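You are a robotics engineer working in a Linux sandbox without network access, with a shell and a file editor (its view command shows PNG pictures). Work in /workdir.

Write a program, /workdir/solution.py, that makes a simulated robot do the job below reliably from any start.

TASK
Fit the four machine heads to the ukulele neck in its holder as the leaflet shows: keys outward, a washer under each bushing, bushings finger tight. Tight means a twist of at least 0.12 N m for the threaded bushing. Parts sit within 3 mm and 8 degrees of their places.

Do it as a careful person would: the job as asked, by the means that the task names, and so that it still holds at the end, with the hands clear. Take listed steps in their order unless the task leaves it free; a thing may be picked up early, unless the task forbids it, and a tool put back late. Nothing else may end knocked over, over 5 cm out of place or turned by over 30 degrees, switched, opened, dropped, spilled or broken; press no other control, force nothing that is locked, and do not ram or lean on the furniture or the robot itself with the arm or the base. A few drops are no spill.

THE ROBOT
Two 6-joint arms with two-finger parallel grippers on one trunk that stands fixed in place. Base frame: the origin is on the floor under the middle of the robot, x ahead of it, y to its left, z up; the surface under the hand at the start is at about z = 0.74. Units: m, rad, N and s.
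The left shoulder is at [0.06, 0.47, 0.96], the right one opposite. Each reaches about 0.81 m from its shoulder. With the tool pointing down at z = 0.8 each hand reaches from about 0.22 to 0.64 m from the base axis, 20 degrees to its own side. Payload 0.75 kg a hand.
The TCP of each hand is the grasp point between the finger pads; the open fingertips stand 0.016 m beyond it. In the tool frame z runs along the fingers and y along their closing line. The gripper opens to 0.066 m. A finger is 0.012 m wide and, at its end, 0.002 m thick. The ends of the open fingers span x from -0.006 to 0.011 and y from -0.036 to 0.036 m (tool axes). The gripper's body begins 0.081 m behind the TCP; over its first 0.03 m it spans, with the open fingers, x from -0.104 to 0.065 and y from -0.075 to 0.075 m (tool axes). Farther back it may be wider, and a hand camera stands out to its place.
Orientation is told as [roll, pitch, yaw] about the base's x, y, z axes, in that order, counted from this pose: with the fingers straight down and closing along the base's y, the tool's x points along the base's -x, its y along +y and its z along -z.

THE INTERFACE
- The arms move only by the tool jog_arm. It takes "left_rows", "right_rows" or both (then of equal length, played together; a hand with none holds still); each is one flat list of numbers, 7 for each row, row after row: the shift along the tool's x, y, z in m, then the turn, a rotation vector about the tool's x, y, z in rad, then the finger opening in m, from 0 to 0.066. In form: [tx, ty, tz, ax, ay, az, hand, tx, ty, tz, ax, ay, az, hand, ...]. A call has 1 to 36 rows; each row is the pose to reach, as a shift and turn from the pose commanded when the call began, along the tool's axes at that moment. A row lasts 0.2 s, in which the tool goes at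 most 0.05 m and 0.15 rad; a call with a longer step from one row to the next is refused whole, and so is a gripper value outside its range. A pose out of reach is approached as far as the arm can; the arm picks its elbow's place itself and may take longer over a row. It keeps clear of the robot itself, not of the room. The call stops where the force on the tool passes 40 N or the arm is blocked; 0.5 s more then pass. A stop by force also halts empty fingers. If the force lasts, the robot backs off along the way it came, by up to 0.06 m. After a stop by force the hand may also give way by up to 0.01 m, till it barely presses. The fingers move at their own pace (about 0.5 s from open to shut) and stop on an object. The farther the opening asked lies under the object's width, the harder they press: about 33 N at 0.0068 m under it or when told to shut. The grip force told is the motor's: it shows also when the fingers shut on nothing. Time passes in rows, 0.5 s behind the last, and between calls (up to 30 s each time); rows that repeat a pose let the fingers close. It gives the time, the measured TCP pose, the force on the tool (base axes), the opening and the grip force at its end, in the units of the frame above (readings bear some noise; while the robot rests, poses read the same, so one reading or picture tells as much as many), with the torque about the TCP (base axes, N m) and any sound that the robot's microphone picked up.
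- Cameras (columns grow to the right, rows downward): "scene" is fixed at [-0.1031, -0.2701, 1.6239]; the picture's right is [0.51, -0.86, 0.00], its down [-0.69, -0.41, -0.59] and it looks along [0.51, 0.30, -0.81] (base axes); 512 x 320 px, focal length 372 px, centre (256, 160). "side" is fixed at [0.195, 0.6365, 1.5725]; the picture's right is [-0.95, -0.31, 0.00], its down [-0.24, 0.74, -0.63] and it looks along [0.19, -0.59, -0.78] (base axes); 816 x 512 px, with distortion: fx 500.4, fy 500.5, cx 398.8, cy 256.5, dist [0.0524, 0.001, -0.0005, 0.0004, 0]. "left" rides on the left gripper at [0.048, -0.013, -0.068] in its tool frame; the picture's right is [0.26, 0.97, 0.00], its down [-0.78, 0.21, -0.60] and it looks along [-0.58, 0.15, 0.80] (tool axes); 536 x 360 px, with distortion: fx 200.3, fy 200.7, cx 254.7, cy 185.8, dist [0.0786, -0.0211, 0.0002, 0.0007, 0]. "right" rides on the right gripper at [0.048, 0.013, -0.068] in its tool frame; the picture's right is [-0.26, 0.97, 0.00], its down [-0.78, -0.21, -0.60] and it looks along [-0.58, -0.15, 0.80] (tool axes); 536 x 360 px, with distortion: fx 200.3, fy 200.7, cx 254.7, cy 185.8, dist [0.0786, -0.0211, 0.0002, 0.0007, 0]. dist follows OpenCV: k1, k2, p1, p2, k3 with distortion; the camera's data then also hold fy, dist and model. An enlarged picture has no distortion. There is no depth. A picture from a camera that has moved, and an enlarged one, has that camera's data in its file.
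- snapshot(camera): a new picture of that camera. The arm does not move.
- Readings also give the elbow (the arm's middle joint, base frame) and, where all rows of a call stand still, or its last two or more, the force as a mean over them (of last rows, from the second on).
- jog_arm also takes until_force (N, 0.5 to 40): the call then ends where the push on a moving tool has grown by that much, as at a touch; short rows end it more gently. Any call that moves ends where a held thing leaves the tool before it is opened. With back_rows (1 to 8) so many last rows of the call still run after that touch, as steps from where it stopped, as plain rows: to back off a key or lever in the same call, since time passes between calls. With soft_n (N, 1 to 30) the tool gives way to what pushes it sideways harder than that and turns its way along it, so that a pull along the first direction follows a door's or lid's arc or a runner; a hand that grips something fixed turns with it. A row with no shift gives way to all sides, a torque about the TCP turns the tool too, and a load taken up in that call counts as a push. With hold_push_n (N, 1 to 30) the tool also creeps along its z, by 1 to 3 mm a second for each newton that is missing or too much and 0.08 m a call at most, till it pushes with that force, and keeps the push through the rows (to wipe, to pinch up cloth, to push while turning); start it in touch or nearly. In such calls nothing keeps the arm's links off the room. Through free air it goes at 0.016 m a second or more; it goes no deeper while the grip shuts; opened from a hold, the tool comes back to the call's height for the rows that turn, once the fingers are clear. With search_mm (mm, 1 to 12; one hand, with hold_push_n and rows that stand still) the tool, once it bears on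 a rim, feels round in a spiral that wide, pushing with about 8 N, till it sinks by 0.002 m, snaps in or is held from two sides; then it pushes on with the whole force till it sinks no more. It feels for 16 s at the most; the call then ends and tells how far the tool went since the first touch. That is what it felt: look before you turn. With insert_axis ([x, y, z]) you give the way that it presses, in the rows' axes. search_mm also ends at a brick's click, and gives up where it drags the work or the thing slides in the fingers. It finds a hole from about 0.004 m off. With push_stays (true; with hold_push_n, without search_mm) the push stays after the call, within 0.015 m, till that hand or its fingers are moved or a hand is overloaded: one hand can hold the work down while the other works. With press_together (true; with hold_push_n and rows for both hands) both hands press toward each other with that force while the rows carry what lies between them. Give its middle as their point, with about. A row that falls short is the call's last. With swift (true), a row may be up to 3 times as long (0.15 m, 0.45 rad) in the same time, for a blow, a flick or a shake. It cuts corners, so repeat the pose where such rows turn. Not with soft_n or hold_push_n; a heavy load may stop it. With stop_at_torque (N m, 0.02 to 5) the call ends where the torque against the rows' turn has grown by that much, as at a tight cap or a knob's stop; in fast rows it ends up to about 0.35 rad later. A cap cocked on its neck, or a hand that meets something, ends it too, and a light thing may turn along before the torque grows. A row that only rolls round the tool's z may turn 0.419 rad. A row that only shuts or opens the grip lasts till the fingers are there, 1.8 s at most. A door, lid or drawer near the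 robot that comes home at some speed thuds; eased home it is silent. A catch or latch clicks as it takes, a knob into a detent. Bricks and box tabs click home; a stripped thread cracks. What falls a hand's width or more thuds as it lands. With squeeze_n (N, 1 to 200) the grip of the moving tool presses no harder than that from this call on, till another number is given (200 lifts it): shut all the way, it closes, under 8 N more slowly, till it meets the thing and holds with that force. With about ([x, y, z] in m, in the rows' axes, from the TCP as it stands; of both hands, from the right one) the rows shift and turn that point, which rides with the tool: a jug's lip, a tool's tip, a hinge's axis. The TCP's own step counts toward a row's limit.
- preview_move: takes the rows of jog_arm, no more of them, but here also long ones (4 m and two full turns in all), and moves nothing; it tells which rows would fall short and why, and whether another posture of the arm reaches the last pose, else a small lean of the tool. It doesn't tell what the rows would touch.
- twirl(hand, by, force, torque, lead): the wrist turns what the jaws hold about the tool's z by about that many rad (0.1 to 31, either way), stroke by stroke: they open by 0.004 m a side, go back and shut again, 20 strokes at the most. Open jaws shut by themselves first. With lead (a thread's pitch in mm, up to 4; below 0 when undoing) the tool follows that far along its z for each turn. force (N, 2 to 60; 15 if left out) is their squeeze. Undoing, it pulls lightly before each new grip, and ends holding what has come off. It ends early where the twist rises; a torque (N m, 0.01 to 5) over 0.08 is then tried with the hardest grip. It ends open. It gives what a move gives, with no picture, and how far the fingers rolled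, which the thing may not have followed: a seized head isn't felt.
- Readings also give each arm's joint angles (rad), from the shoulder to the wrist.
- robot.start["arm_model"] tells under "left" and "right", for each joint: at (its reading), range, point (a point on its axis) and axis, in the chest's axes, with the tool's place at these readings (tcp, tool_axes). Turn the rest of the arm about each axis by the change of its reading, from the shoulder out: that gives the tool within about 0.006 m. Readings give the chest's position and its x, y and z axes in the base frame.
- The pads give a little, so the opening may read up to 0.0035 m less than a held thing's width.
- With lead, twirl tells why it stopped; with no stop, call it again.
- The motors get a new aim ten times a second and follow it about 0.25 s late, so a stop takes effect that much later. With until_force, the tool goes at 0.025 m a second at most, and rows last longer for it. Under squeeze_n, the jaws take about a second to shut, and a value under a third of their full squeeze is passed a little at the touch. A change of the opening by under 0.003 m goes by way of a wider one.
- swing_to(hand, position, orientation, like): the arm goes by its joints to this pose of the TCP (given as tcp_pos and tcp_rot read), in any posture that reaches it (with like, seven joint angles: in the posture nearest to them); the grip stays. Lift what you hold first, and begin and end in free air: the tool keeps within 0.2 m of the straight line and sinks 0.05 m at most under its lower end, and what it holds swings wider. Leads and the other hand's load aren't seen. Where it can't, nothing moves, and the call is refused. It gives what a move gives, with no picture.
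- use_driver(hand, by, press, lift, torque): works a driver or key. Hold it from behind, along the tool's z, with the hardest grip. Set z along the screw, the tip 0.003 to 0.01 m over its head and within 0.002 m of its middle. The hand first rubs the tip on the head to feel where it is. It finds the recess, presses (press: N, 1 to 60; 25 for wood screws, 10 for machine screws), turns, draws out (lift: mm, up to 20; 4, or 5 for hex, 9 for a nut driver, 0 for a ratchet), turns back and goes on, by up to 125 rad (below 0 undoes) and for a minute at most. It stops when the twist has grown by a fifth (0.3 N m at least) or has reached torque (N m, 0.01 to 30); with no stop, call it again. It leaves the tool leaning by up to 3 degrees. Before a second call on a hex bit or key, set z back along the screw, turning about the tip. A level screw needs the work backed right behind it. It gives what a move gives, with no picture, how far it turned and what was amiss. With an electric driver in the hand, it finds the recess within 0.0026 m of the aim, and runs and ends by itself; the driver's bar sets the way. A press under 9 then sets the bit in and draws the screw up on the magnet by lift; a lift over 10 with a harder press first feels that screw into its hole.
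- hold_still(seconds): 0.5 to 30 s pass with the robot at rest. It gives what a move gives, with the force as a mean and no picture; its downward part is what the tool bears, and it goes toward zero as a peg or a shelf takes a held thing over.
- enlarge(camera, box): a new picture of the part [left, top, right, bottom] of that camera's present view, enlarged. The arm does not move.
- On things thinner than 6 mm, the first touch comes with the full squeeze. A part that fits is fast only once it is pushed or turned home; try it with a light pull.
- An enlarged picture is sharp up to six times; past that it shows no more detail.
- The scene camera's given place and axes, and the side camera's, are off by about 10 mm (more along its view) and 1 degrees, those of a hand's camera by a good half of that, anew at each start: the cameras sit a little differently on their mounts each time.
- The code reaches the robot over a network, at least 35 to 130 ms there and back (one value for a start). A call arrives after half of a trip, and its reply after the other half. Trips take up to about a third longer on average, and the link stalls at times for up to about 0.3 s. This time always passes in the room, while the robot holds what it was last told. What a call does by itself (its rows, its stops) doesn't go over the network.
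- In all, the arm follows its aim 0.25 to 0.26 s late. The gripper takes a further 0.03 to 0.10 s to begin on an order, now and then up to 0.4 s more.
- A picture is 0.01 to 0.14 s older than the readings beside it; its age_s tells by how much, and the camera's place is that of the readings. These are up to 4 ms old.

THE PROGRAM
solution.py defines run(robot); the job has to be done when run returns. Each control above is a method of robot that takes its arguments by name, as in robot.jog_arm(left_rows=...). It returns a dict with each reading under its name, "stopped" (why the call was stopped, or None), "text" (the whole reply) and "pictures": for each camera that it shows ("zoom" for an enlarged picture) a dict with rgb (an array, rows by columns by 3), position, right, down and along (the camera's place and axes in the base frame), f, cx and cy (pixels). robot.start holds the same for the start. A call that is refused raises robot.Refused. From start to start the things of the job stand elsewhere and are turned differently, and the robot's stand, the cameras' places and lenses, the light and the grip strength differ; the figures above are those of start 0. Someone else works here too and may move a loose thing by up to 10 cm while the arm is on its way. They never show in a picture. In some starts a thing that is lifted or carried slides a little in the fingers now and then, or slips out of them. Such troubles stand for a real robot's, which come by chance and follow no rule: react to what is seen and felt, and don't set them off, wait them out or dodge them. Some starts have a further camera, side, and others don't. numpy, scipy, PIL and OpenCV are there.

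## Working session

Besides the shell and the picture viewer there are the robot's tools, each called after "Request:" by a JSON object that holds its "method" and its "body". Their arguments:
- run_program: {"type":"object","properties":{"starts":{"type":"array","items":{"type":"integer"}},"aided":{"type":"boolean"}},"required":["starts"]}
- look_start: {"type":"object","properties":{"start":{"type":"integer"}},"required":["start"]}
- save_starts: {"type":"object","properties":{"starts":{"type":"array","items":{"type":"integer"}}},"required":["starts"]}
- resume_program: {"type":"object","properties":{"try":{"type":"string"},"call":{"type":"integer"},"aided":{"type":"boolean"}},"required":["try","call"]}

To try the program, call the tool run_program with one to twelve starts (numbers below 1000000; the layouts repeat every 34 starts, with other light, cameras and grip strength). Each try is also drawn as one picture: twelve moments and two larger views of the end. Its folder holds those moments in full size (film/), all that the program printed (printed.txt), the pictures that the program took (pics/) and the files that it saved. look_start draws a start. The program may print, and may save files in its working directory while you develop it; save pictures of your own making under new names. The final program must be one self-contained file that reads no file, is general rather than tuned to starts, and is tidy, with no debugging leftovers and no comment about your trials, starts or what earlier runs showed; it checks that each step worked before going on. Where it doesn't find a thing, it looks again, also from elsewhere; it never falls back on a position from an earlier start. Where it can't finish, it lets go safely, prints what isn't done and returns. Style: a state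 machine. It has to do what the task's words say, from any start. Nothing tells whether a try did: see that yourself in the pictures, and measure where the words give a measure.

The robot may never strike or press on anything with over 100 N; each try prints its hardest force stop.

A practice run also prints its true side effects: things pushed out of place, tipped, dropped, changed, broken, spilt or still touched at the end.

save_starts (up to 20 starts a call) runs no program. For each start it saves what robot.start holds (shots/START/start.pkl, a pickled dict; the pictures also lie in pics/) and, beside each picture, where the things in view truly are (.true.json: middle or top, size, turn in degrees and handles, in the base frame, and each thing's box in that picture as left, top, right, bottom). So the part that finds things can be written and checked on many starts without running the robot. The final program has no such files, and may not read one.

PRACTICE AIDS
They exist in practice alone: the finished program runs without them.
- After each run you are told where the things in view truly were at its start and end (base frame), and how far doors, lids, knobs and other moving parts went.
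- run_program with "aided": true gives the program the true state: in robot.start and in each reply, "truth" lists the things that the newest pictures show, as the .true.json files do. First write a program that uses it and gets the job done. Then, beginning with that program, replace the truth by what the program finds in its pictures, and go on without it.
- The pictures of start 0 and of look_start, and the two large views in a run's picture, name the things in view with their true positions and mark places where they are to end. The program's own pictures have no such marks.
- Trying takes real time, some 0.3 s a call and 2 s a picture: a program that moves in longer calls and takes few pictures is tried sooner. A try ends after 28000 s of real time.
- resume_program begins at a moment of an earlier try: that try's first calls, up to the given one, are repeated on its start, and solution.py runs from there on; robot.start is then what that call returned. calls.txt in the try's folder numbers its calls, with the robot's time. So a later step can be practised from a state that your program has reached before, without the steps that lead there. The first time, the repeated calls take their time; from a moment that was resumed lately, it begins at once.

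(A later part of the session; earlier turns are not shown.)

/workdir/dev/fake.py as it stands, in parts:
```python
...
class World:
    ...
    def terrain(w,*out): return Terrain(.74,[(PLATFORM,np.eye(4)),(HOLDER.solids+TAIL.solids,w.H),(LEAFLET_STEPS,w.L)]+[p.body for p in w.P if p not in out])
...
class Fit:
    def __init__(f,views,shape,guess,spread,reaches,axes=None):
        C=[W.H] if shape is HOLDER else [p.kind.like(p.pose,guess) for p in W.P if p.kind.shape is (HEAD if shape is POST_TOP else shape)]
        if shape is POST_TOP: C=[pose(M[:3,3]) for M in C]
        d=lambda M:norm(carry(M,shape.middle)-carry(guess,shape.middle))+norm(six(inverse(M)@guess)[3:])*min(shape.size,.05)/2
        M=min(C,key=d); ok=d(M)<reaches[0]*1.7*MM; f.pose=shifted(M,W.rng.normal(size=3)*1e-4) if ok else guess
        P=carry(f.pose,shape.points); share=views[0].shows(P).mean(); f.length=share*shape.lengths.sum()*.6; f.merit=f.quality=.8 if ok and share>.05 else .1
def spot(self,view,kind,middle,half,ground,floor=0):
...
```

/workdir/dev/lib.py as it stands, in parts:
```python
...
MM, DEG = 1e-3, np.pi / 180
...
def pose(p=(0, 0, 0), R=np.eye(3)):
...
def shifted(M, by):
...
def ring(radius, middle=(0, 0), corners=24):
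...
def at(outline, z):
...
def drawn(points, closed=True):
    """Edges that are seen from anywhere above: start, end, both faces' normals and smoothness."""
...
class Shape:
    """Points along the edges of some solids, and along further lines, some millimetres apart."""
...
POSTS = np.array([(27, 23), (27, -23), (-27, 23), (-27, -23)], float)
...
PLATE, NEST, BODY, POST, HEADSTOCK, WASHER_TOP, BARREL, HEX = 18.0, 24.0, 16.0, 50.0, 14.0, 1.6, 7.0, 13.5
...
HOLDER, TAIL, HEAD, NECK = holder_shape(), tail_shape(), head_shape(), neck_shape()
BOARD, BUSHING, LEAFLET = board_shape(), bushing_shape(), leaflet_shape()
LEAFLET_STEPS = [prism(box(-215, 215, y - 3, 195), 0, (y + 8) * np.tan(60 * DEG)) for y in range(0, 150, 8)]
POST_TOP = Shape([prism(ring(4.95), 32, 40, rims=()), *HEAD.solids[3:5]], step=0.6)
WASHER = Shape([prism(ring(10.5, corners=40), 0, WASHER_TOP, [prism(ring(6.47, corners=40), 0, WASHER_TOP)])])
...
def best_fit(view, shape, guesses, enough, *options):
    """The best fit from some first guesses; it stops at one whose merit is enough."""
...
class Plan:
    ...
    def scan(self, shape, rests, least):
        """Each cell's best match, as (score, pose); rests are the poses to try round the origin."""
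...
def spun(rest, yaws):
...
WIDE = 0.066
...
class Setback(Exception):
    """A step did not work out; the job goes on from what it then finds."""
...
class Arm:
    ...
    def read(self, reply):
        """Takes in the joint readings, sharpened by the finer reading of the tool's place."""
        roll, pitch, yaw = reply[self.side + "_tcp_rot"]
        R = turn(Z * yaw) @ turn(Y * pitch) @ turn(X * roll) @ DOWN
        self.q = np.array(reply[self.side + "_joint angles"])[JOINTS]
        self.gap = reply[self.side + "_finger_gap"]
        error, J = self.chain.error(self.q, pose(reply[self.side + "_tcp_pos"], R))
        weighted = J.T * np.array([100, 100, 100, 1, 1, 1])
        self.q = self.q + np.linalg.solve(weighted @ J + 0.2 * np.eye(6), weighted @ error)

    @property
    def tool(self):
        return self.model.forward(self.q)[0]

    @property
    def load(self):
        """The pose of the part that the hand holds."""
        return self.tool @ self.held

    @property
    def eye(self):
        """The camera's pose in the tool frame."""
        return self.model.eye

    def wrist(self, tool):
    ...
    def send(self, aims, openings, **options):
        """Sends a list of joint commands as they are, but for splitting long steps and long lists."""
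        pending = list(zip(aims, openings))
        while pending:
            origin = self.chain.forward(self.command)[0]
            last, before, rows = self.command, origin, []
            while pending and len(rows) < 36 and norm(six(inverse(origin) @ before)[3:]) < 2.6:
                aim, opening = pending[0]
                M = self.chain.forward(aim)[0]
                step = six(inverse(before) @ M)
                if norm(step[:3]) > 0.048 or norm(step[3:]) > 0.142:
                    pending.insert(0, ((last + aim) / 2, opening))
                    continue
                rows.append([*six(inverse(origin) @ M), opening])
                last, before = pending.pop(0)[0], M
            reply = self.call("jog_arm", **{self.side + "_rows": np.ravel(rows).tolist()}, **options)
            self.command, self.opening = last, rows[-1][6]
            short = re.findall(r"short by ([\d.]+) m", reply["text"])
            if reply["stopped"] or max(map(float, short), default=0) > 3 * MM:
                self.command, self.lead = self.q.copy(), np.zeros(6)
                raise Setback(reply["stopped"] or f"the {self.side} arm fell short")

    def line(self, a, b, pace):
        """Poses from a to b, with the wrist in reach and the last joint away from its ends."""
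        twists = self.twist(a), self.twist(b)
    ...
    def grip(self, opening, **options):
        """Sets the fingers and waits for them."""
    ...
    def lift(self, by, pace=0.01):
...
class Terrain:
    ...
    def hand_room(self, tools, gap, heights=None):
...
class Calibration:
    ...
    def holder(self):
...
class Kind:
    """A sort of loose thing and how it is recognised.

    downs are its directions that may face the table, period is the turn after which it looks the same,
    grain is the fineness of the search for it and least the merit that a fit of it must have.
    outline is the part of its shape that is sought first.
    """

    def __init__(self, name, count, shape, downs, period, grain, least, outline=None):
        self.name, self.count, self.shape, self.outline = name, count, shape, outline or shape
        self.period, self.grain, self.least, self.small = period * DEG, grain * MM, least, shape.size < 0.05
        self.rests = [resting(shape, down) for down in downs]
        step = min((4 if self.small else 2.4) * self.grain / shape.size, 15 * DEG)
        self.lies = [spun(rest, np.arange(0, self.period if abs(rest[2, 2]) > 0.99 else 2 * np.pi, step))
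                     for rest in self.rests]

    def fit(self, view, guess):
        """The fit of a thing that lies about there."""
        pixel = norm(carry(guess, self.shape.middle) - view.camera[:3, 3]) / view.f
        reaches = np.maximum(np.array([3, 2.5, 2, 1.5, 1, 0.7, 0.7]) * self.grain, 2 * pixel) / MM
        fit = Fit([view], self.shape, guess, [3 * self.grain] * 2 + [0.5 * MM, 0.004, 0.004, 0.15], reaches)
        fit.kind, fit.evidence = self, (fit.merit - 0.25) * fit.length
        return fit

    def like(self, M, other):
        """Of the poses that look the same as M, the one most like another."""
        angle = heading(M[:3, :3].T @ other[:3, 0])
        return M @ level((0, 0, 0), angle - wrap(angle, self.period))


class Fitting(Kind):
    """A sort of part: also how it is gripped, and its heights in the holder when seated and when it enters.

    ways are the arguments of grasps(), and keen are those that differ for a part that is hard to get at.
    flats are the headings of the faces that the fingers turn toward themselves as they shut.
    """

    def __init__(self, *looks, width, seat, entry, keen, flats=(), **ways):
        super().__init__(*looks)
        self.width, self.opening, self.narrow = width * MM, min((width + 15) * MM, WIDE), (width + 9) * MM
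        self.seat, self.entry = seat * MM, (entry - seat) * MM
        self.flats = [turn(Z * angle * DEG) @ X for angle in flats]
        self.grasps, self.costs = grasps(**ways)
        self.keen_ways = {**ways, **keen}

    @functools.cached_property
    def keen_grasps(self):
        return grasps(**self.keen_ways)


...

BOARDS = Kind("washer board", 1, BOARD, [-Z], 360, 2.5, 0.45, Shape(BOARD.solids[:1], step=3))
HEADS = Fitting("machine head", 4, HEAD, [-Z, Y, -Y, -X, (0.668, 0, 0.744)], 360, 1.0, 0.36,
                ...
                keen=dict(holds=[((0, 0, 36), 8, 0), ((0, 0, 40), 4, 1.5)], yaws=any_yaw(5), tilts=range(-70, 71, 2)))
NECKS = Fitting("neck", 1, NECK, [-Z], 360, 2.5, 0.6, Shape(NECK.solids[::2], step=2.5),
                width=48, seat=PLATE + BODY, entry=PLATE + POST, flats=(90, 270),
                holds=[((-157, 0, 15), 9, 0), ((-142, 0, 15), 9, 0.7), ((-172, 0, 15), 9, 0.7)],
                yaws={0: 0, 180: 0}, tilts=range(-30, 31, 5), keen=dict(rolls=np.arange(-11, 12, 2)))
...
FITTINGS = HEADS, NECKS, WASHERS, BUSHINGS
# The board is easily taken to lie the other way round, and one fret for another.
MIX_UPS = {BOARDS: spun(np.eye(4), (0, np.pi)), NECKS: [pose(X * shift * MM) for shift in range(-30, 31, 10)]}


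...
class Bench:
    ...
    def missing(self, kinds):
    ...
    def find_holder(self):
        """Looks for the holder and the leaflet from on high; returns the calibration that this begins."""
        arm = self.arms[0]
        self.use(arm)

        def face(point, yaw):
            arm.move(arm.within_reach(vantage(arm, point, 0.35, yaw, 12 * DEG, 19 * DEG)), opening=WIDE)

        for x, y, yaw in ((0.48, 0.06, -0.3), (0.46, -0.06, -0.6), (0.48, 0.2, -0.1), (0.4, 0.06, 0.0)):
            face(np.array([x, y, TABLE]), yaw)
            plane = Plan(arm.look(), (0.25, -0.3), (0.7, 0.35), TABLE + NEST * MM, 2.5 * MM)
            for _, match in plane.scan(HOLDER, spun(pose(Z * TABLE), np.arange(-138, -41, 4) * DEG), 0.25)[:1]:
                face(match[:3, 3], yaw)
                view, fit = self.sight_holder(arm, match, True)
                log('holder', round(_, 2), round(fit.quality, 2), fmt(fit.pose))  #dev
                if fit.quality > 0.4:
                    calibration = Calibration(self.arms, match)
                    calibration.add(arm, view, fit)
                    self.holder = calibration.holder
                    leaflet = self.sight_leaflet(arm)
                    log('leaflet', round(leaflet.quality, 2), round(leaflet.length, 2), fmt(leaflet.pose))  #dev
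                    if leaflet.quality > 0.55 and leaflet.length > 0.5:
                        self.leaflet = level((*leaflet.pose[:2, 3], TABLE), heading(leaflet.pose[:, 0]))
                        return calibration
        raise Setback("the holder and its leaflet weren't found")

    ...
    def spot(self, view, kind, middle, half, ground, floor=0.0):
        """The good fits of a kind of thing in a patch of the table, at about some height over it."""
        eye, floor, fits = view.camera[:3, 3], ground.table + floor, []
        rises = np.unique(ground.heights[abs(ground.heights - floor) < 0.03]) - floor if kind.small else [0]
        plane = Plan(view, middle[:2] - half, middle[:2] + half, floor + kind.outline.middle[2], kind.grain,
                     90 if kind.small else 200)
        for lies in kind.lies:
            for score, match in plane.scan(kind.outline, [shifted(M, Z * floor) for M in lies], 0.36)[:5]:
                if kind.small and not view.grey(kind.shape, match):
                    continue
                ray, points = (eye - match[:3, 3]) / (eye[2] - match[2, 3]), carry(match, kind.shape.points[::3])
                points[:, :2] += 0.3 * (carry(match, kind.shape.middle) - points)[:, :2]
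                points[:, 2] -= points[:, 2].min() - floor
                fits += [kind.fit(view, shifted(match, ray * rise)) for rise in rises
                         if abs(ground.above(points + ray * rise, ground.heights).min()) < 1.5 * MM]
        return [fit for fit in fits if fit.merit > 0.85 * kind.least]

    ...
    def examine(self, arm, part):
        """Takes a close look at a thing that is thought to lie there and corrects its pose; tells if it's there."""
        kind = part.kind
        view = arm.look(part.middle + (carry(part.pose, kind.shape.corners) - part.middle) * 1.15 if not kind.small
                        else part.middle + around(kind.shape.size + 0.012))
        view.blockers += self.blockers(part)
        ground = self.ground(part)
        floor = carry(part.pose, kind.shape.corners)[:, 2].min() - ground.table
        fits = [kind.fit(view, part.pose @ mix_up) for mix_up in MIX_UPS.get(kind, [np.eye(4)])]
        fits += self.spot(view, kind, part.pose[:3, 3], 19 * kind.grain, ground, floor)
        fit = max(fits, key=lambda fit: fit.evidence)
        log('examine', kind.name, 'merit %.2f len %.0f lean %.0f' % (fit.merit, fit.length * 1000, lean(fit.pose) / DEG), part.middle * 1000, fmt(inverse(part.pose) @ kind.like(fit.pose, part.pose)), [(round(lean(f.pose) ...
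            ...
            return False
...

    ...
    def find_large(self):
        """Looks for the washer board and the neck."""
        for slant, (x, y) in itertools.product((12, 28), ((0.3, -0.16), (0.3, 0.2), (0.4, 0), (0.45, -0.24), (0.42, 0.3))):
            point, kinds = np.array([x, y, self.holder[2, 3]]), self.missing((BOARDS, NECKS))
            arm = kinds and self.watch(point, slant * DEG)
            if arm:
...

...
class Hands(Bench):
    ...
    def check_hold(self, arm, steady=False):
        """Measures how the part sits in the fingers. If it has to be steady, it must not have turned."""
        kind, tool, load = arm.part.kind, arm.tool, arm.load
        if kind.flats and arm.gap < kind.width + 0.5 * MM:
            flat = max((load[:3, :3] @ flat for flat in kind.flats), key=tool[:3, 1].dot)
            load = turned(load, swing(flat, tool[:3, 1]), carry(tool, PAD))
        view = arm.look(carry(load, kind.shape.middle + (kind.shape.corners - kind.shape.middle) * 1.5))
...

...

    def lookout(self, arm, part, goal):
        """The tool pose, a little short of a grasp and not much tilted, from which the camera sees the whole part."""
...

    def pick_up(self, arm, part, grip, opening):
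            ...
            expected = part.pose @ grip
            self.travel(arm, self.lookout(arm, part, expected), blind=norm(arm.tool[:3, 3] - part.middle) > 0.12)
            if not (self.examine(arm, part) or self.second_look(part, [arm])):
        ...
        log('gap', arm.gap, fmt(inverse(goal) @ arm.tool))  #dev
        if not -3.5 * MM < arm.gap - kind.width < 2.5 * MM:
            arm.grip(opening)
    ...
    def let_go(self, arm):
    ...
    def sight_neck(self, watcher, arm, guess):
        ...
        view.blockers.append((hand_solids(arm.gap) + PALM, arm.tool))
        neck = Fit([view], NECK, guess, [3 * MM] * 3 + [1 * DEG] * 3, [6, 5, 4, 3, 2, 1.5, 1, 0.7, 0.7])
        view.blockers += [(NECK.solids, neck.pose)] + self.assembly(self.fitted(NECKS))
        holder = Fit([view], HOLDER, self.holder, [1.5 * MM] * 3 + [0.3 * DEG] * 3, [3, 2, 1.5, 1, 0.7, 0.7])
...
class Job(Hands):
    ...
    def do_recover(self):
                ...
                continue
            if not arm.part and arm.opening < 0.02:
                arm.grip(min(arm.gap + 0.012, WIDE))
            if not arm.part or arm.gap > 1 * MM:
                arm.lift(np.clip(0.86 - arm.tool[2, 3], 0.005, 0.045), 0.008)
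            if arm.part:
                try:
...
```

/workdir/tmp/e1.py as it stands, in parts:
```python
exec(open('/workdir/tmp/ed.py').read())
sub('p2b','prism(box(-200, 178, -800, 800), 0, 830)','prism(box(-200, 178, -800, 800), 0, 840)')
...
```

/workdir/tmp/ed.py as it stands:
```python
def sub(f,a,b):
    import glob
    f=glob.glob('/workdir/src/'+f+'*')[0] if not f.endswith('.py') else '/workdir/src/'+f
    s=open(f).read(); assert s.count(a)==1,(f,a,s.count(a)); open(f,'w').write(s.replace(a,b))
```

```bash
cd /workdir && cat > tmp/e11.py <<'EOF'
exec(open('/workdir/tmp/ed.py').read())
# 1 gap guard
sub('p6', '''    @functools.cached_property
    def keen_grasps(self):''', '''    def spans(self, gap):
        """Whether fingers that far apart can be holding such a part."""
        return -3.5 * MM < gap - self.width < 2.5 * MM

    @functools.cached_property
    def keen_grasps(self):''')
sub('p4', '''    @property
    def eye(self):''', '''    @property
    def holds(self):
        """Whether the fingers are as far apart as the part in the hand is wide."""
        return self.part is not None and self.part.kind.spans(self.gap)

    @property
    def eye(self):''')
sub('p4', '''            last, before, rows = self.command, origin, []''', '''            last, before, rows, held = self.command, origin, [], self.holds''')
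sub('p4', '''                raise Setback(reply["stopped"] or f"the {self.side} arm fell short")
''', '''                raise Setback(reply["stopped"] or f"the {self.side} arm fell short")
            if held and not self.holds:
                raise Setback(f"the {self.part.kind.name} has left the fingers")
''')
sub('p8', '''        if not -3.5 * MM < arm.gap - kind.width < 2.5 * MM:''', '''        if not kind.spans(arm.gap):''')
sub('p8', '''        kind, tool, load = arm.part.kind, arm.tool, arm.load
''', '''        kind, tool, load = arm.part.kind, arm.tool, arm.load
        if not arm.holds:
            raise Setback(f"the {kind.name} isn't felt in the fingers")
''')
sub('p8', '''            if not arm.part and arm.opening < 0.02:
                arm.grip(min(arm.gap + 0.012, WIDE))
            if not arm.part or arm.gap > 1 * MM:
                arm.lift(np.clip(0.86 - arm.tool[2, 3], 0.005, 0.045), 0.008)
''', '''            # Fingers that lose their part down in the work may shut on something else.
            if arm.part and not arm.holds and self.terrain().hand_room(arm.tool, arm.gap) < 15 * MM:
                self.parts.remove(self.let_go(arm))
            if not arm.part and arm.opening < 0.02:
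                arm.grip(min(arm.gap + 0.012, WIDE))
            if not arm.part or arm.gap > 1 * MM:
                arm.lift(np.clip(0.86 - arm.tool[2, 3], 0.005, 0.045), 0.008)
''')
# 2 neck fit
sub('p2b', '''POST_TOP = ''', '''HOLES = Shape([], [drawn(at(ring(7.05, post), HEADSTOCK)) for post in POSTS], step=1.2)
POST_TOP = ''')
sub('p8', '''        neck = Fit([view], NECK, guess, [3 * MM] * 3 + [1 * DEG] * 3, [6, 5, 4, 3, 2, 1.5, 1, 0.7, 0.7])
''', '''        by_holes = [Fit([view], HOLES, shifted(guess, Z * height * MM), [3 * MM] * 3 + [0.5 * DEG] * 3, [5, 4, 3, 2, 1.5, 1]).pose
                    for height in (0, 7, 14, -5)]
        neck = best_fit(view, NECK, [guess, *by_holes], 1, [2 * MM] * 3 + [1 * DEG] * 3, [2, 1.5, 1, 0.7, 0.7])
''')
# 3 board search
sub('p6', '''    outline is the part of its shape that is sought first.
    """

    def __init__(self, name, count, shape, downs, period, grain, least, outline=None):
        self.name, self.count, self.shape, self.outline = name, count, shape, outline or shape
''', '''    outline is the part of its shape that is sought first, and mix_ups are the poses easily taken for its own.
    """

    def __init__(self, name, count, shape, downs, period, grain, least, outline=None, mix_ups=(np.eye(4),)):
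        self.name, self.count, self.shape, self.outline, self.mix_ups = name, count, shape, outline or shape, mix_ups
''')
sub('p6', '''        fit = Fit([view], self.shape, guess, [3 * self.grain] * 2 + [0.5 * MM, 0.004, 0.004, 0.15], reaches)
        fit.kind, fit.evidence = self, (fit.merit - 0.25) * fit.length
        return fit
''', '''        spread = [3 * self.grain] * 2 + [0.5 * MM, 0.004, 0.004, 0.15]
        fits = [Fit([view], self.shape, guess @ mix_up, spread, reaches) for mix_up in self.mix_ups]
        for fit in fits:
            fit.kind, fit.evidence = self, (fit.merit - 0.25) * fit.length
        return max(fits, key=lambda fit: fit.evidence)
''')
sub('p6', '''Shape(BOARD.solids[:1], step=3))''', '''Shape(BOARD.solids[:1], step=3), spun(np.eye(4), (0, np.pi)))''')
sub('p6', '''Shape(NECK.solids[::2], step=2.5),
''', '''Shape(NECK.solids[::2], step=2.5),
                [pose(X * shift * MM) for shift in range(-30, 31, 10)],
''')
sub('p6', '''# The board is easily taken to lie the other way round, and one fret for another.
MIX_UPS = {BOARDS: spun(np.eye(4), (0, np.pi)), NECKS: [pose(X * shift * MM) for shift in range(-30, 31, 10)]}
''', '')
sub('p7', '''        fits = [kind.fit(view, part.pose @ mix_up) for mix_up in MIX_UPS.get(kind, [np.eye(4)])]
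        fits += self.spot(view, kind, part.pose[:3, 3], 19 * kind.grain, ground, floor)
''', '''        fits = [kind.fit(view, part.pose), *self.spot(view, kind, part.pose[:3, 3], 19 * kind.grain, ground, floor)]
''')
sub('p7', '''        for slant, (x, y) in itertools.product((12, 28), ((0.3, -0.16), (0.3, 0.2), (0.4, 0), (0.45, -0.24), (0.42, 0.3))):
            point, kinds = np.array([x, y, self.holder[2, 3]]), self.missing((BOARDS, NECKS))
''', '''        places = (-0.19, -0.22), (-0.17, 0.14), (-0.08, -0.06), (-0.03, -0.3), (-0.06, 0.24)
        for slant, (x, y) in itertools.product((12, 28), places):
            point, kinds = self.holder[:3, 3] + [x, y, 0], self.missing((BOARDS, NECKS))
''')
sub('p7', '''            for score, match in plane.scan(''', '''            for _, match in plane.scan(''')
sub('p8', '''    def lookout(self, arm, part, goal):''', '''    def lookout(self, arm, goal):''')
sub('p8', '''self.lookout(arm, part, expected)''', '''self.lookout(arm, expected)''')
EOF
python3 tmp/e11.py && sed -i 's/C=\[W.H\] if shape is HOLDER else/shape=NECK if shape is HOLES else shape\n        C=[W.H] if shape is HOLDER else/' dev/fake.py && python3 build.py && ls runs | tail -15; cat tmp/L.sh; cat tmp/sunk.py; cat tmp/rp.py
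```

```text
035_start104
035_start106
035_start107
036_start102
036_start109
036_start110
036_start111
036_start112
036_start114
036_start117
036_start118
036_start119
036_start120
036_start121
036_start141
#!/bin/bash
# L.sh run lo hi [exclude-regex] [include-regex]
grep -v -E "${4:-hover|stroke|STATE| q 0|base merit|held to|release}" /workdir/runs/$1/log.txt | grep -E "${5:-.}" | awk -F'[][]' -v a=$2 -v b=$3 '$2>=a && $2<=b' | sed -E 's/np.float(64|32)//g; s/ +/ /g; s/merit //; s/machine //; s/\[ /[/g; s/ \]/]/g' | cut -c1-${W:-170}
import re,glob,sys,numpy as np
rows=[]
for f in sorted(sum((glob.glob(f'/workdir/runs/{p}_*/log.txt') for p in sys.argv[1:]),[])):
    for l in open(f):
        m=re.search(r'SUNK (\D+) (left|right) (\d) (\d+) tilt (\d+) \[(.*?)\] \[(.*?)\] (\w+)',l)
        if m:
            b,a=(np.array(m[k].split(),float) for k in (6,7)); s=-1 if m[2]=='left' else 1
            u=np.array([1,s])/2**.5; v=np.array([-s,1])/2**.5
            rows.append((m[1],b[:2]@u,b[:2]@v*s,b[2],a[:2]@u,a[:2]@v*s,a[2],m[8]=='in',int(m[4]),int(m[5])))
for kind in ('machine head','washer','bushing'):
    R=np.array([r[1:] for r in rows if r[0]==kind],float)
    if not len(R): continue
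    print(kind,len(R),'in %.2f'%R[:,6].mean(),'first %.2f'%R[R[:,7]==0,6].mean(),'drift when in u %.2f+-%.2f v %.2f+-%.2f sunk %.1f+-%.1f'%tuple(f((R[:,3+k]-R[:,k])[R[:,6]>0]) for k in range(3) for f in (np.mean,np.std)))
    for name,k,edges in (('u',0,(-2,-.6,-.3,0,.3,.6,2)),('v',1,(-2,-.6,-.3,0,.3,.6,2))):
        print('  ',name,[(lo,int(m.sum()),round(R[m,6].mean(),2)) for lo,hi in zip(edges,edges[1:]) for m in [(R[:,k]>=lo)&(R[:,k]<hi)] if m.any()])
"""exec this after setting RUN; gives replay(end) -> Job"""
import os,sys
os.environ["OMP_NUM_THREADS"]=os.environ["OPENBLAS_NUM_THREADS"]="1"
exec(compile(open('/workdir/dev/lib.py').read(),'/workdir/dev/lib.py','exec')); exec(open('/workdir/dev/rec.py').read())
import glob
def rundir(r): return glob.glob('/workdir/runs/'+r)[0]
os.makedirs('/workdir/tmp/rp',exist_ok=True); os.chdir('/workdir/tmp/rp')
class Past:
    """a run's calibrated Job, and its views by call number"""
    def __init__(s,run):
        global _log
        s.R=Replay(rundir(run)); s.J=Job(s.R); s.calls=[None]+[c for c in s.R.L[1:] if c[2] is not None]
        f=rundir(run)+'/cal.pkl'
        if os.path.exists(f):
            models,s.J.holder,s.J.leaflet=pickle.load(open(f,'rb'))
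            for a,m in zip(s.J.arms,models): a.model=Model(a.chain,a.mount,m)
        else:
            keep=_log; _log=open('/dev/null','w'); old=Calibration.model; last={}
            def model(self,k,values): last['c']=self; return old(self,k,values)
            Calibration.model=model; s.J.calibrate(); Calibration.model=old; _log=keep; c=last['c']
            pickle.dump(([c.values[o] for o in c.own],s.J.holder,s.J.leaflet),open(f,'wb'))
    def go(s,n):
        for a in s.J.arms:
            for k in range(n,0,-1):
                if a.side+'_tcp_rot' in s.calls[k][2]: a.read(s.calls[k][2]); break
        s.R.n=n
    def view(s,n):
        while s.calls[n][0]!='enlarge': n-=1
        s.go(n); _,kw,r=s.calls[n]; a=s.arm=s.J.arms[kw['camera']=='right']
        return View(unpack(r)['pictures']['zoom'],a.tool@a.eye,[(hand_solids(a.gap),a.tool)])
```

```bash
cd /workdir && for r in runs/036_*; do echo == $r; grep SETBACK $r/log.txt | cut -c1-150; done
```

```text
== runs/036_start102
[89] SETBACK the machine head is no longer there
[303] SETBACK the machine head doesn't go in
[365] SETBACK the machine head isn't seen in the fingers
== runs/036_start109
[65] SETBACK the washer board wasn't found
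[95] SETBACK the washer board wasn't found
[125] SETBACK the washer board wasn't found
[546] SETBACK stopped in row 4 (left hand): the held thing left the tool; the commanded pose is now the measured one
[550] SETBACK the washer isn't seen in the fingers
[592] SETBACK the washer board wasn't found
== runs/036_start110
== runs/036_start111
[473] SETBACK the washer doesn't lie as it seemed to
== runs/036_start112
[635] SETBACK the bushing is no longer there
== runs/036_start114
== runs/036_start117
[444] SETBACK something holds the left hand back
[451] SETBACK the washer's place isn't seen
[458] SETBACK the washer's place isn't seen
[464] SETBACK the washer has turned in the fingers
[469] SETBACK the washer has turned in the fingers
[474] SETBACK the washer has turned in the fingers
[479] SETBACK the washer has turned in the fingers
== runs/036_start118
== runs/036_start119
[362] SETBACK the washer doesn't lie as it seemed to
[404] SETBACK the washer doesn't lie as it seemed to
[968] SETBACK the bushing doesn't lie as it seemed to
[1354] SETBACK the bushing doesn't go down
== runs/036_start120
[373] SETBACK the washer doesn't lie as it seemed to
[915] SETBACK the bushing is no longer there
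== runs/036_start121
[328] SETBACK the neck isn't seen over the holder
[946] SETBACK the bushing is no longer there
== runs/036_start141
[292] SETBACK the neck isn't seen over the holder
[317] SETBACK the neck catches on the posts
[339] SETBACK the neck catches on the posts
[412] SETBACK the washer doesn't sit right
```

```bash
cd /workdir && W=170 tmp/L.sh 036_start119 1255 1420 'hover|STATE|base merit|post merit' | head -80
```

```text
[1260] SUNK bushing left 3 0 tilt 5 [0.25 -0.31 27.66] [0.42 -0.47 18.58] in
[1261] release [0.17 0.2 5.69]
[1265] fitted bushing 3 0.94 [-0.27 0.17 6.06] lean 0.1 yaw -0.3
[1265] SPANNER 3 left tilt 5.0 yaw 320.0 cost 0.1
[1269] fitted bushing 3 0.92 [0.81 -0.36 3.37] lean 0.3 yaw -0.0
[1273] stroke gap 16.3 torque 0.0 [0.33 0.02 -0.45] 
[1274] stroke gap 16.3 torque 0.02 [0.9 0.06 -0.69] 
[1278] stroke gap 16.3 torque -0.01 [0.39 0.88 -0.35] 
[1279] stroke gap 16.3 torque -0.01 [0.35 0.85 -0.68] 
[1281] stroke gap 16.3 torque -0.01 [0.27 0.04 -0.13] 
[1282] stroke gap 16.3 torque 0.0 [0.22 0.67 -0.24] 
[1284] stroke gap 16.3 torque -0.01 [0.65 0.02 0.81] 
[1285] stroke gap 16.3 torque 0.01 [1. -0.01 0.38] 
[1287] stroke gap 16.3 torque 0.02 [1. -0.5 -0.22] 
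[1288] stroke gap 16.3 torque 0.09 [0.63 -0.38 -0.63] 
[1291] stroke gap 16.3 torque 0.0 [0.28 -0.02 -0.86] 
[1292] stroke gap 16.3 torque 0.01 [0.36 0.32 -1.06] 
[1295] stroke gap 16.3 torque -0.01 [0.43 0.14 0.63] 
[1296] stroke gap 16.3 torque -0.03 [0.78 -0.09 0.25] 
[1299] fitted bushing 3 0.94 [-0.07 0.03 5.03] lean 0.1 yaw -0.5
[1303] stroke gap 16.3 torque 0.01 [0.1 0.2 -0.55] 
[1304] stroke gap 16.3 torque 0.02 [-0.18 0.31 -0.92] 
[1306] stroke gap 16.3 torque -0.01 [-0.1 0.11 -0.05] 
[1307] stroke gap 16.3 torque 0.01 [0.13 0.25 -0.18] 
[1309] stroke gap 16.3 torque -0.02 [0.62 -0.79 0.2] 
[1310] stroke gap 16.3 torque 0.01 [0.25 -0.93 0.07] 
[1312] stroke gap 16.3 torque -0.02 [0.02 -0.09 -0.39] 
[1313] stroke gap 16.3 torque 0.01 [-0.2 0.42 -0.46] 
[1315] stroke gap 16.3 torque -0.01 [-0.04 -0.04 0.19] 
[1316] stroke gap 16.3 torque -0.01 [0.11 -0.28 -0.08] 
[1318] stroke gap 16.3 torque -0.02 [-0.08 0.1 0.21] 
[1319] stroke gap 16.3 torque 0.01 [0.05 0.38 -0.23] 
[1321] stroke gap 16.3 torque 0.0 [0.07 -0.08 -0.32] 
[1322] stroke gap 16.3 torque 0.02 [-0.25 0.03 -0.8] 
[1325] fitted bushing 3 0.94 [-0.04 0.06 3.87] lean 0.1 yaw -0.2
[1328] stroke gap 16.3 torque 0.02 [-0.33 0.24 0.59] 
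[1329] stroke gap 16.3 torque 0.03 [-0.08 0.21 0.35] 
[1333] stroke gap 16.3 torque 0.03 [-0.23 0.06 0.18] 
[1334] stroke gap 16.3 torque 0.04 [-0.05 -0.06 -0.17] 
[1336] stroke gap 16.3 torque 0.02 [0.37 -0.36 1.14] 
[1337] stroke gap 16.3 torque 0.02 [0.16 0.04 0.9] 
[1339] stroke gap 16.3 torque -0.04 [0.22 -0.32 -0.01] 
[1340] stroke gap 16.3 torque 0.0 [0.04 -0.44 -0.23] 
[1342] stroke gap 16.3 torque 0.02 [0.27 -0.13 0.66] 
[1343] stroke gap 16.3 torque 0.02 [0.02 -0.15 0.4] 
[1347] stroke gap 16.3 torque -0.01 [0.07 -0.13 -0.37] 
[1348] stroke gap 16.3 torque 0.01 [-0.07 -0.26 -0.69] 
[1350] stroke gap 16.3 torque 0.0 [0.62 -0.74 0.03] 
[1351] stroke gap 16.3 torque 0.05 [-0.04 -0.67 -0.17] 
[1354] fitted bushing 3 0.92 [-0.13 0.07 2.85] lean 0.1 yaw 0.1
[1354] SETBACK the bushing doesn't go down
[1359] fitted bushing 0 0.78 [0.04 0.02 0.05] lean 0.4 yaw 0.4
[1361] fitted bushing 1 0.77 [-0.23 0.33 0.56] lean 0.5 yaw 0.1
[1363] fitted bushing 2 0.83 [-0.08 0.04 0.2] lean 0.2 yaw 0.4
[1365] fitted bushing 3 0.86 [-0.16 0.09 3.01] lean 0.1 yaw -0.3
[1365] SPANNER 3 left tilt 5.0 yaw 320.0 cost 0.1
[1369] fitted bushing 3 0.88 [-0.14 0.05 2.93] lean 0.2 yaw 0.1
[1374] stroke gap 16.3 torque 0.02 [-0.07 0.14 0.09] 
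[1375] stroke gap 16.3 torque 0.01 [0.37 0.7 -0.49] 
[1377] stroke gap 16.3 torque -0.02 [0.45 -0.19 0.24] 
[1378] stroke gap 16.3 torque -0.01 [0.41 -0.22 -0.36] 
[1380] stroke gap 16.3 torque 0.02 [0.33 0.16 -0.27] 
[1381] stroke gap 16.3 torque 0.02 [0.06 0.29 -0.65] 
[1384] stroke gap 16.3 torque -0.04 [0.08 0.36 -0.05] 
[1385] stroke gap 16.3 torque 0.05 [0.43 0.5 -0.48] 
[1387] stroke gap 16.3 torque 0.01 [0.23 -0.25 0.92] 
[1388] stroke gap 16.3 torque -0.01 [0.27 0.02 0.51] 
[1390] stroke gap 16.3 torque 0.0 [-0.51 0.81 0.36] 
[1391] stroke gap 16.3 torque -0.01 [-0.07 1.08 -0.29] 
[1393] stroke gap 16.3 torque 0.0 [0.53 -0.38 0.96] 
[1394] stroke gap 16.3 torque -0.02 [0.23 -0.13 0.29] 
[1397] fitted bushing 3 0.83 [-0.15 0.11 1.66] lean 0.2 yaw -0.8
[1400] stroke gap 16.3 torque 0.02 [-0.34 0.11 -0.08] 
[1401] stroke gap 16.3 torque 0.01 [0. 0.37 -0.44] 
[1403] stroke gap 16.3 torque -0.01 [0.01 0.07 0.01] 
[1404] stroke gap 16.3 torque -0.01 [0.1 0.64 -0.28] 
[1406] stroke gap 16.3 torque 0.05 [-0.19 0.31 0.27] 
[1407] stroke gap 16.3 torque -0.02 [0.24 0.69 0.03] 
[1409] stroke gap 16.3 torque -0.03 [0.12 -0.05 0.08] 
[1410] stroke gap 16.3 torque -0.02 [0.04 -0.27 -0.49] 
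```

```bash
cd /workdir && W=170 tmp/L.sh 036_start119 352 408 ; echo; W=170 tmp/L.sh 036_start111 465 480;  echo; W=170 tmp/L.sh 036_start120 366 380; echo; W=170 tmp/L.sh 036_start141 385 425 'hover|STATE'
```

```text
[355] neck 0.44 holder 0.66 off [-0.13 -0.68 1.38] mm [-0.29 -0.11 -0.35] deg from guess [0.16 -0.16 1.2] mm [-0.11 -0.19 -0.06] deg
[358] neck 0.44 holder 0.63 off [-0.19 -0.58 0.94] mm [-0.81 -0.06 -0.27] deg from guess [-0.19 -0.58 0.94] mm [-0.81 -0.06 -0.27] deg
[358] PLAN washer left post 0 cost 1.5 from [334.5 -79.22 758.94] lean 0 tilt 20 to [526.44 54.55 787.5] lean 0
[362] examine washer 0.90 len 161 lean 0 [334.5 -79.22 758.94] [-0.46 1.36 -1.02] mm [0.06 0.08 -1.45] deg 
[362] SETBACK the washer doesn't lie as it seemed to
[363] PLAN washer left post 0 cost 2.0 from [334.02 -77.86 757.92] lean 0 tilt 20 to [526.44 54.55 787.5] lean 0
[366] examine washer 0.92 len 163 lean 0 [334.02 -77.86 757.92] [0.16 -0.29 -0.43] mm [0.02 0.02 -0.1] deg 
[370] gap 0.0194 [-0.3 0.33 -0.1] mm [-0.23 0.02 0.12] deg
[372] inhand washer 0.84 0.0194 [1.83 -0.77 0.19] mm [-0.74 -0.01 0.86] deg
[375] inhand washer 0.87 0.0194 [0.12 -0.03 -0.14] mm [-0.14 -0.1 0.08] deg
[377] post 0.93 len 0.048 [-0.54 -0.2 -0.]
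[384] SUNK washer left 0 0 tilt 19 [-0.03 0.04 22.73] [-0.11 0.06 11.89] in
[386] inhand washer 0.68 0.0194 [0.06 -0.02 -0.07] mm [-0.09 -0.11 0.04] deg
[388] post 0.77 len 0.045 [0.66 -1.2 0.02]
[401] post 0.91 len 0.048 [-0.66 -0.09 -0.]
[401] fitted washer 0 0.94 [0.83 -0.69 0.11] lean 0.1 yaw -0.2
[401] PLAN washer left post 1 cost 2.9 from [336.03 -124.27 760.06] lean 0 tilt 25 to [480.45 53.44 787.5] lean 0
[404] examine washer 0.87 len 162 lean 0 [336.03 -124.27 760.06] [-2.06 1.35 -2.11] mm [0.1 0.1 -0.29] deg 
[404] SETBACK the washer doesn't lie as it seemed to
[405] PLAN washer right post 1 cost 4.6 from [333.97 -122.92 757.95] lean 0 tilt 25 to [480.45 53.44 787.5] lean 0

[465] board 0.53 [-0.42 -0.18 -0.07] mm [-0.27 0.24 0.2] deg
[467] down [0.74 0.2 0.06] mm [-0.19 0.16 -0.25] deg
[469] PLAN washer left post 3 cost 1.7 from [325.12 -86.66 759.12] lean 0 tilt 15 to [483.7 103.4 788.05] lean 0
[473] examine washer 0.87 len 162 lean 0 [325.12 -86.66 759.12] [1.55 0.73 -1.12] mm [0.03 0.06 -0.29] deg 
[473] SETBACK the washer doesn't lie as it seemed to
[474] PLAN washer left post 3 cost 2.9 from [326.67 -85.93 758.] lean 0 tilt 20 to [483.7 103.4 788.05] lean 0
[477] examine washer 0.93 len 162 lean 0 [326.67 -85.93 758.] [-0.14 -0.03 0.05] mm [-0. 0.02 0.06] deg 

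[370] post 0.90 len 0.048 [-1.13 -0.46 -0.]
[370] fitted washer 2 0.86 [0.59 0.03 0.22] lean 0.1 yaw -0.7
[370] PLAN washer left post 1 cost 3.1 from [316.89 -113.04 759.59] lean 0 tilt 25 to [484.42 97.69 787.56] lean 0
[373] examine washer 0.90 len 160 lean 0 [316.89 -113.04 759.59] [-1.54 -0.32 -0.62] mm [0.01 0.08 1.24] deg 
[373] SETBACK the washer doesn't lie as it seemed to
[374] PLAN washer right post None cost 4.7 from [325.34 -157.13 758.17] lean 0 tilt 10 to [299.6 -25.23 757.6] lean 0
[378] examine washer 0.92 len 158 lean 0 [325.34 -157.13 758.17] [-0.45 -0.99 -0.38] mm [0. -0.01 -1.81] deg 

[388] examine washer 1.00 len 153 lean 0 [368.06 -266.85 757.47] [-0.79 0.24 0.87] mm [-0. 0. 0.51] deg 
[391] gap 0.0196 [-0.13 0.71 -0.64] mm [-0.26 0.05 0.02] deg
[393] inhand washer 0.82 0.0196 [0.44 0.03 0.26] mm [0.31 -0.04 0.3] deg
[393] PLAN washer right post 0 cost 5.1 held to [579. -3.56 787.64] lean 0
[397] inhand washer 0.87 0.0196 [0.03 0.05 0.19] mm [0.08 0.57 0.29] deg
[398] base 0.44 len 0.40 [-0.83 1.97 0.72] mm [0.09 -0.03 0.41] deg
[399] post 0.48 len 0.043 [-0.87 0.25 0.]
[402] SUNK washer right 0 0 tilt 34 [-0.09 0.08 23.72] [-0.77 -0.74 13.19] in
[404] inhand washer 0.84 0.0196 [0.01 0.01 0.17] mm [0.28 -0.28 0.16] deg
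[405] base 0.52 len 0.46 [-0.91 1.98 1.03] mm [0.23 -0.05 0.37] deg
[406] post 0.44 len 0.043 [0.01 -0.74 -0.]
[408] release [-0.2 0.17 6.69]
[411] base 0.46 len 0.42 [-1.29 2.43 0.32] mm [-0.13 0.05 0.45] deg
[412] post 0.24 len 0.043 [-0.57 0.15 -0.]
[412] fitted washer 0 1.00 [-2.49 -0.96 0.58] lean 0.2 yaw -0.2
[412] SETBACK the washer doesn't sit right
[413] PLAN washer right post 1 cost 4.4 from [366.81 -132.16 757.14] lean 0 tilt 30 to [533. -3.99 787.64] lean 0
[416] examine washer 0.96 len 163 lean 0 [366.81 -132.16 757.14] [-1.1 1.4 1.25] mm [-0. 0.19 -0.19] deg 
[418] gap 0.0196 [-0.14 -0.8 -0.13] mm [0.12 -0.05 -0.07] deg
[420] inhand washer 0.82 0.0196 [0.41 0.23 0.38] mm [1.82 0.77 2.22] deg
[420] PLAN washer right post 1 cost 2.9 held to [533. -3.99 787.64] lean 0
[424] inhand washer 0.81 0.0196 [0.2 0.02 0.06] mm [0.14 -0.27 0.17] deg
[425] base 0.47 len 0.63 [-0.87 1.76 0.39] mm [-0.16 0.13 0.15] deg
```

```bash
cd /workdir && W=170 tmp/L.sh 036_start102 150 372 'hover|STATE|post merit' | head -80
```

```text
[150] examine head 0.36 len 309 lean 138 [404.24 -5.82 788.67] [12.36 -0.49 40.08] mm [-167.79 1.16 64.29] deg 
[152] tile [0.57 -0.12 0.74] right 400 104 309
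[152] candidate head 0.54 lean 0
[153] examine head 0.61 len 418 lean 0 [621.04 -171.6 764.96] [0.44 -0.02 -0.03] mm [0.07 0.04 0.24] deg 
[153] candidate bushing 0.49 lean 0
[154] examine bushing 0.65 len 159 lean 0 [551.38 -182.49 746.63] [-0.1 -0.4 0.06] mm [0.02 -0.01 -1.48] deg [(0, 0.65), (0, 0.65)]
[154] STOCK [('washer board', [286, -199, 748], 0, 0.81), ('neck', [293, 169, 754], 0, 0.73), ('head', [463, -115, 765], 0, 0.62), ('machine head', [480, -185, 765], 0, 0
[154] PLAN head right post 0 cost 2.0 from [480.23 -184.87 764.94] lean 0 tilt 20 to [476.37 -7.92 757.88] lean 0
[157] examine head 0.58 len 400 lean 0 [480.23 -184.87 764.94] [1.31 -0.93 -0.25] mm [0.08 0.03 0.35] deg 
[164] gap 0.0086 [0.66 -0.38 -0.56] mm [-0.02 0.14 0.06] deg
[166] inhand head 0.52 0.0086 [0.59 -0.44 -0.28] mm [-0.43 -1.09 0.05] deg
[166] PLAN head right post 0 cost 1.2 held to [476.37 -7.92 757.88] lean 0
[169] inhand head 0.51 0.0086 [-0.43 0.07 0.23] mm [0.33 0.1 -0.44] deg
[170] base 0.70 len 1.04 [-0.27 0.52 0.34] mm [-0.04 0.11 0.02] deg
[185] SUNK head right 0 0 tilt 20 [-0.55 -0.34 8.14] [1.09 2.56 6.07] BLOCKED
[189] SUNK head right 0 1 tilt 19 [-0. -0.05 9.26] [0.55 0.66 5.46] BLOCKED
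[204] SUNK head right 0 2 tilt 20 [-0.27 -0.91 8.08] [2.77 1.32 6.33] BLOCKED
[207] inhand head 0.52 0.0086 [-0.08 0.14 -0.09] mm [0.1 0.41 0.62] deg
[208] base 0.71 len 1.06 [-0.44 0.22 0.18] mm [-0.05 0.14 0.1] deg
[215] SUNK head right 0 3 tilt 20 [0.13 0.32 8.81] [1.43 1.94 6.39] BLOCKED
[231] SUNK head right 0 4 tilt 20 [-0.98 -0.52 8.94] [1.33 1.27 6.21] BLOCKED
[237] SUNK head right 0 5 tilt 20 [0.49 -0.16 7.62] [2.82 0.75 6.01] BLOCKED
[240] inhand head 0.51 0.0086 [0.22 0.18 0.14] mm [0.41 -0.57 0.41] deg
[241] base 0.69 len 0.98 [-0.22 0.61 0.01] mm [0.07 0.17 -0.05] deg
[249] SUNK head right 0 6 tilt 19 [0.29 0.76 9.94] [1.99 2.33 6.53] BLOCKED
[263] SUNK head right 0 7 tilt 20 [-0.47 -1.06 10.] [1.74 0.83 6.57] BLOCKED
[278] SUNK head right 0 8 tilt 19 [0.38 0.42 7.96] [2.2 1.33 6.45] BLOCKED
[281] inhand head 0.53 0.0086 [-0.2 0.01 0.02] mm [0.14 0.19 0.43] deg
[282] base 0.68 len 1.03 [0.03 0.44 0.2] mm [-0.05 0.11 0.08] deg
[288] SUNK head right 0 9 tilt 19 [-0.56 0.2 9.27] [0.33 3.4 6.19] BLOCKED
[294] SUNK head right 0 10 tilt 19 [-0.02 -0.83 9.] [2.04 0.07 5.09] BLOCKED
[302] SUNK head right 0 11 tilt 20 [0.38 0.36 9.56] [2.14 2.27 5.15] BLOCKED
[303] SETBACK the head doesn't go in
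[305] inhand head 0.53 0.0086 [0.7 0.24 0.75] mm [0.33 -0.87 4.33] deg
[305] PLAN head right post 0 cost 1.3 held to [476.37 -7.92 757.88] lean 0
[308] inhand head 0.55 0.0086 [-0.22 0.12 0.05] mm [0.16 0.36 -0.29] deg
[309] base 0.79 len 0.81 [-0.36 0.23 0.79] mm [-0.1 -0.01 -0.11] deg
[313] SUNK head right 0 0 tilt 18 [-0.1 0.3 8.12] [-0.14 -0.45 2.54] in
[313] release [-0.14 -0.45 2.54]
[316] base 0.72 len 1.05 [-0.09 0.33 0.28] mm [0.03 0.04 -0.12] deg
[316] fitted head 0 0.47 [-0.74 -0.57 0.51] lean 0.3 yaw -0.2
[316] PLAN head left post 1 cost 1.8 from [381.35 256.28 764.89] lean 0 tilt 20 to [430.37 -7.61 757.88] lean 0
[320] examine head 0.49 len 319 lean 0 [381.35 256.28 764.89] [0.54 0.75 0.11] mm [0.08 -0.05 0.97] deg 
[325] gap 0.0086 [-0.05 0.18 0.13] mm [0.26 0.2 -0.3] deg
[327] inhand head 0.47 0.0086 [-0.17 -0.23 0.11] mm [-0.37 -0.13 0.05] deg
[327] PLAN head left post 1 cost 1.2 held to [430.37 -7.61 757.88] lean 0
[330] inhand head 0.43 0.0086 [-0.46 0.9 -1.69] mm [-0.48 -2.75 -0.] deg
[331] base 0.81 len 0.59 [0.14 0.21 0.99] mm [0.05 0.04 -0.] deg
[345] SUNK head left 1 0 tilt 23 [0.08 0.1 8.26] [0.58 0.13 2.95] BLOCKED
[352] SUNK head left 1 1 tilt 23 [-0.25 0.18 9.43] [0.65 0.06 1.33] in
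[352] release [0.65 0.06 1.33]
[355] base 0.84 len 0.78 [-0.15 0.14 0.42] mm [0.14 0.08 -0.08] deg
[355] fitted head 1 0.56 [-0.72 0.08 0.48] lean 0.6 yaw 1.1
[355] PLAN head right post 2 cost 4.1 from [621.35 -171.95 764.92] lean 0 tilt 30 to [476.73 46.08 757.88] lean 0
[359] examine head 0.58 len 396 lean 0 [621.35 -171.95 764.92] [0.17 0.66 -0.32] mm [-0. 0.11 -0.73] deg 
[363] gap 0.0086 [0. 0.63 -0.6] mm [0.2 0.01 -0.38] deg
[365] inhand head 0.19 0.0086 [-8.34 -16. -3.44] mm [-29.05 15.77 1.25] deg
[365] SETBACK the head isn't seen in the fingers
[367] inhand head 0.20 0.0086 [-0.47 -1.64 -3.] mm [-16.12 10.71 -2.45] deg
```

```bash
cd /workdir && (python3 dev/fake.py 0 3 7 11 15 > tmp/fa.txt 2>&1 &  python3 dev/fake.py -d 5 1 2 5 9 13 > tmp/fb.txt 2>&1; wait); cat tmp/fa.txt tmp/fb.txt | cut -c1-200
```

```text
== 0 
Done: all parts are fitted and the bushings are tight.
   sh 1.062 wp 0.38 calls 926 pics 203 sim 1570 cpu 30 fitted 13 tight 4 relays 0 maxcost 4.2 spanner [('r', '20'), ('l', '14'), ('r', '14'), ('l', '5')] hits {}
== 3 
Done: all parts are fitted and the bushings are tight.
   sh 1.092 wp 0.32 calls 967 pics 210 sim 1664 cpu 36 fitted 13 tight 4 relays 2 maxcost 16.0 spanner [('l', '14'), ('l', '10'), ('l', '5'), ('l', '0')] hits {}
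== 7 
Done: all parts are fitted and the bushings are tight.
   sh 1.105 wp 0.45 calls 1002 pics 220 sim 1658 cpu 34 fitted 13 tight 4 relays 4 maxcost 6.8 spanner [('l', '5'), ('l', '0'), ('l', '0'), ('l', '0')] hits {}
== 11 
Done: all parts are fitted and the bushings are tight.
   sh 1.075 wp 0.38 calls 916 pics 201 sim 1536 cpu 25 fitted 13 tight 4 relays 0 maxcost 3.8 spanner [('r', '20'), ('l', '14'), ('r', '14'), ('l', '5')] hits {}
== 15 
Done: all parts are fitted and the bushings are tight.
   sh 1.065 wp 0.50 calls 1005 pics 214 sim 1676 cpu 45 fitted 13 tight 4 relays 5 maxcost 34.4 spanner [('l', '25'), ('l', '14'), ('l', '14'), ('l', '5')] hits {}
== 1 
Place: the machine head doesn't sit right.
Place: the washer has turned in the fingers.
Place: the washer has turned in the fingers.
Done: all parts are fitted and the bushings are tight.
   sh 1.106 wp 0.34 calls 1068 pics 237 sim 1769 cpu 42 fitted 13 tight 4 relays 6 maxcost 7.5 spanner [('l', '25'), ('l', '14'), ('l', '14'), ('l', '5')] hits {}
== 2 
Done: all parts are fitted and the bushings are tight.
   sh 1.051 wp 0.50 calls 914 pics 198 sim 1546 cpu 27 fitted 13 tight 4 relays 0 maxcost 4.3 spanner [('r', '20'), ('l', '14'), ('r', '10'), ('l', '5')] hits {159: np.float64(-5.9)}
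== 5 
Place: slipped out.
Choose: no washer can be taken to its place.
Choose: no washer can be taken to its place.
Choose: no washer can be taken to its place.
Choose: no washer can be taken to its place.
Choose: no washer can be taken to its place.
Choose: no washer can be taken to its place.
Choose: no washer can be taken to its place.
Choose: no washer can be taken to its place.
Not done - washer: 1 not fitted; bushing: 4 not fitted.
   sh 1.097 wp 0.40 calls 698 pics 318 sim 894 cpu 33 fitted 8 tight 0 relays 4 maxcost 10.6 spanner [] hits {}
== 9 
Place: the machine head has turned in the fingers.
Done: all parts are fitted and the bushings are tight.
   sh 1.083 wp 0.31 calls 1029 pics 226 sim 1706 cpu 35 fitted 13 tight 4 relays 5 maxcost 7.5 spanner [('l', '25'), ('l', '14'), ('l', '14'), ('l', '5')] hits {}
== 13 
Place: the machine head has turned in the fingers.
Place: slipped out.
Done: all parts are fitted and the bushings are tight.
   sh 1.108 wp 0.46 calls 992 pics 236 sim 1647 cpu 36 fitted 13 tight 4 relays 1 maxcost 13.8 spanner [('r', '20'), ('r', '14'), ('l', '14'), ('l', '5')] hits {318: np.float64(-5.1), 319: np.float64(
```

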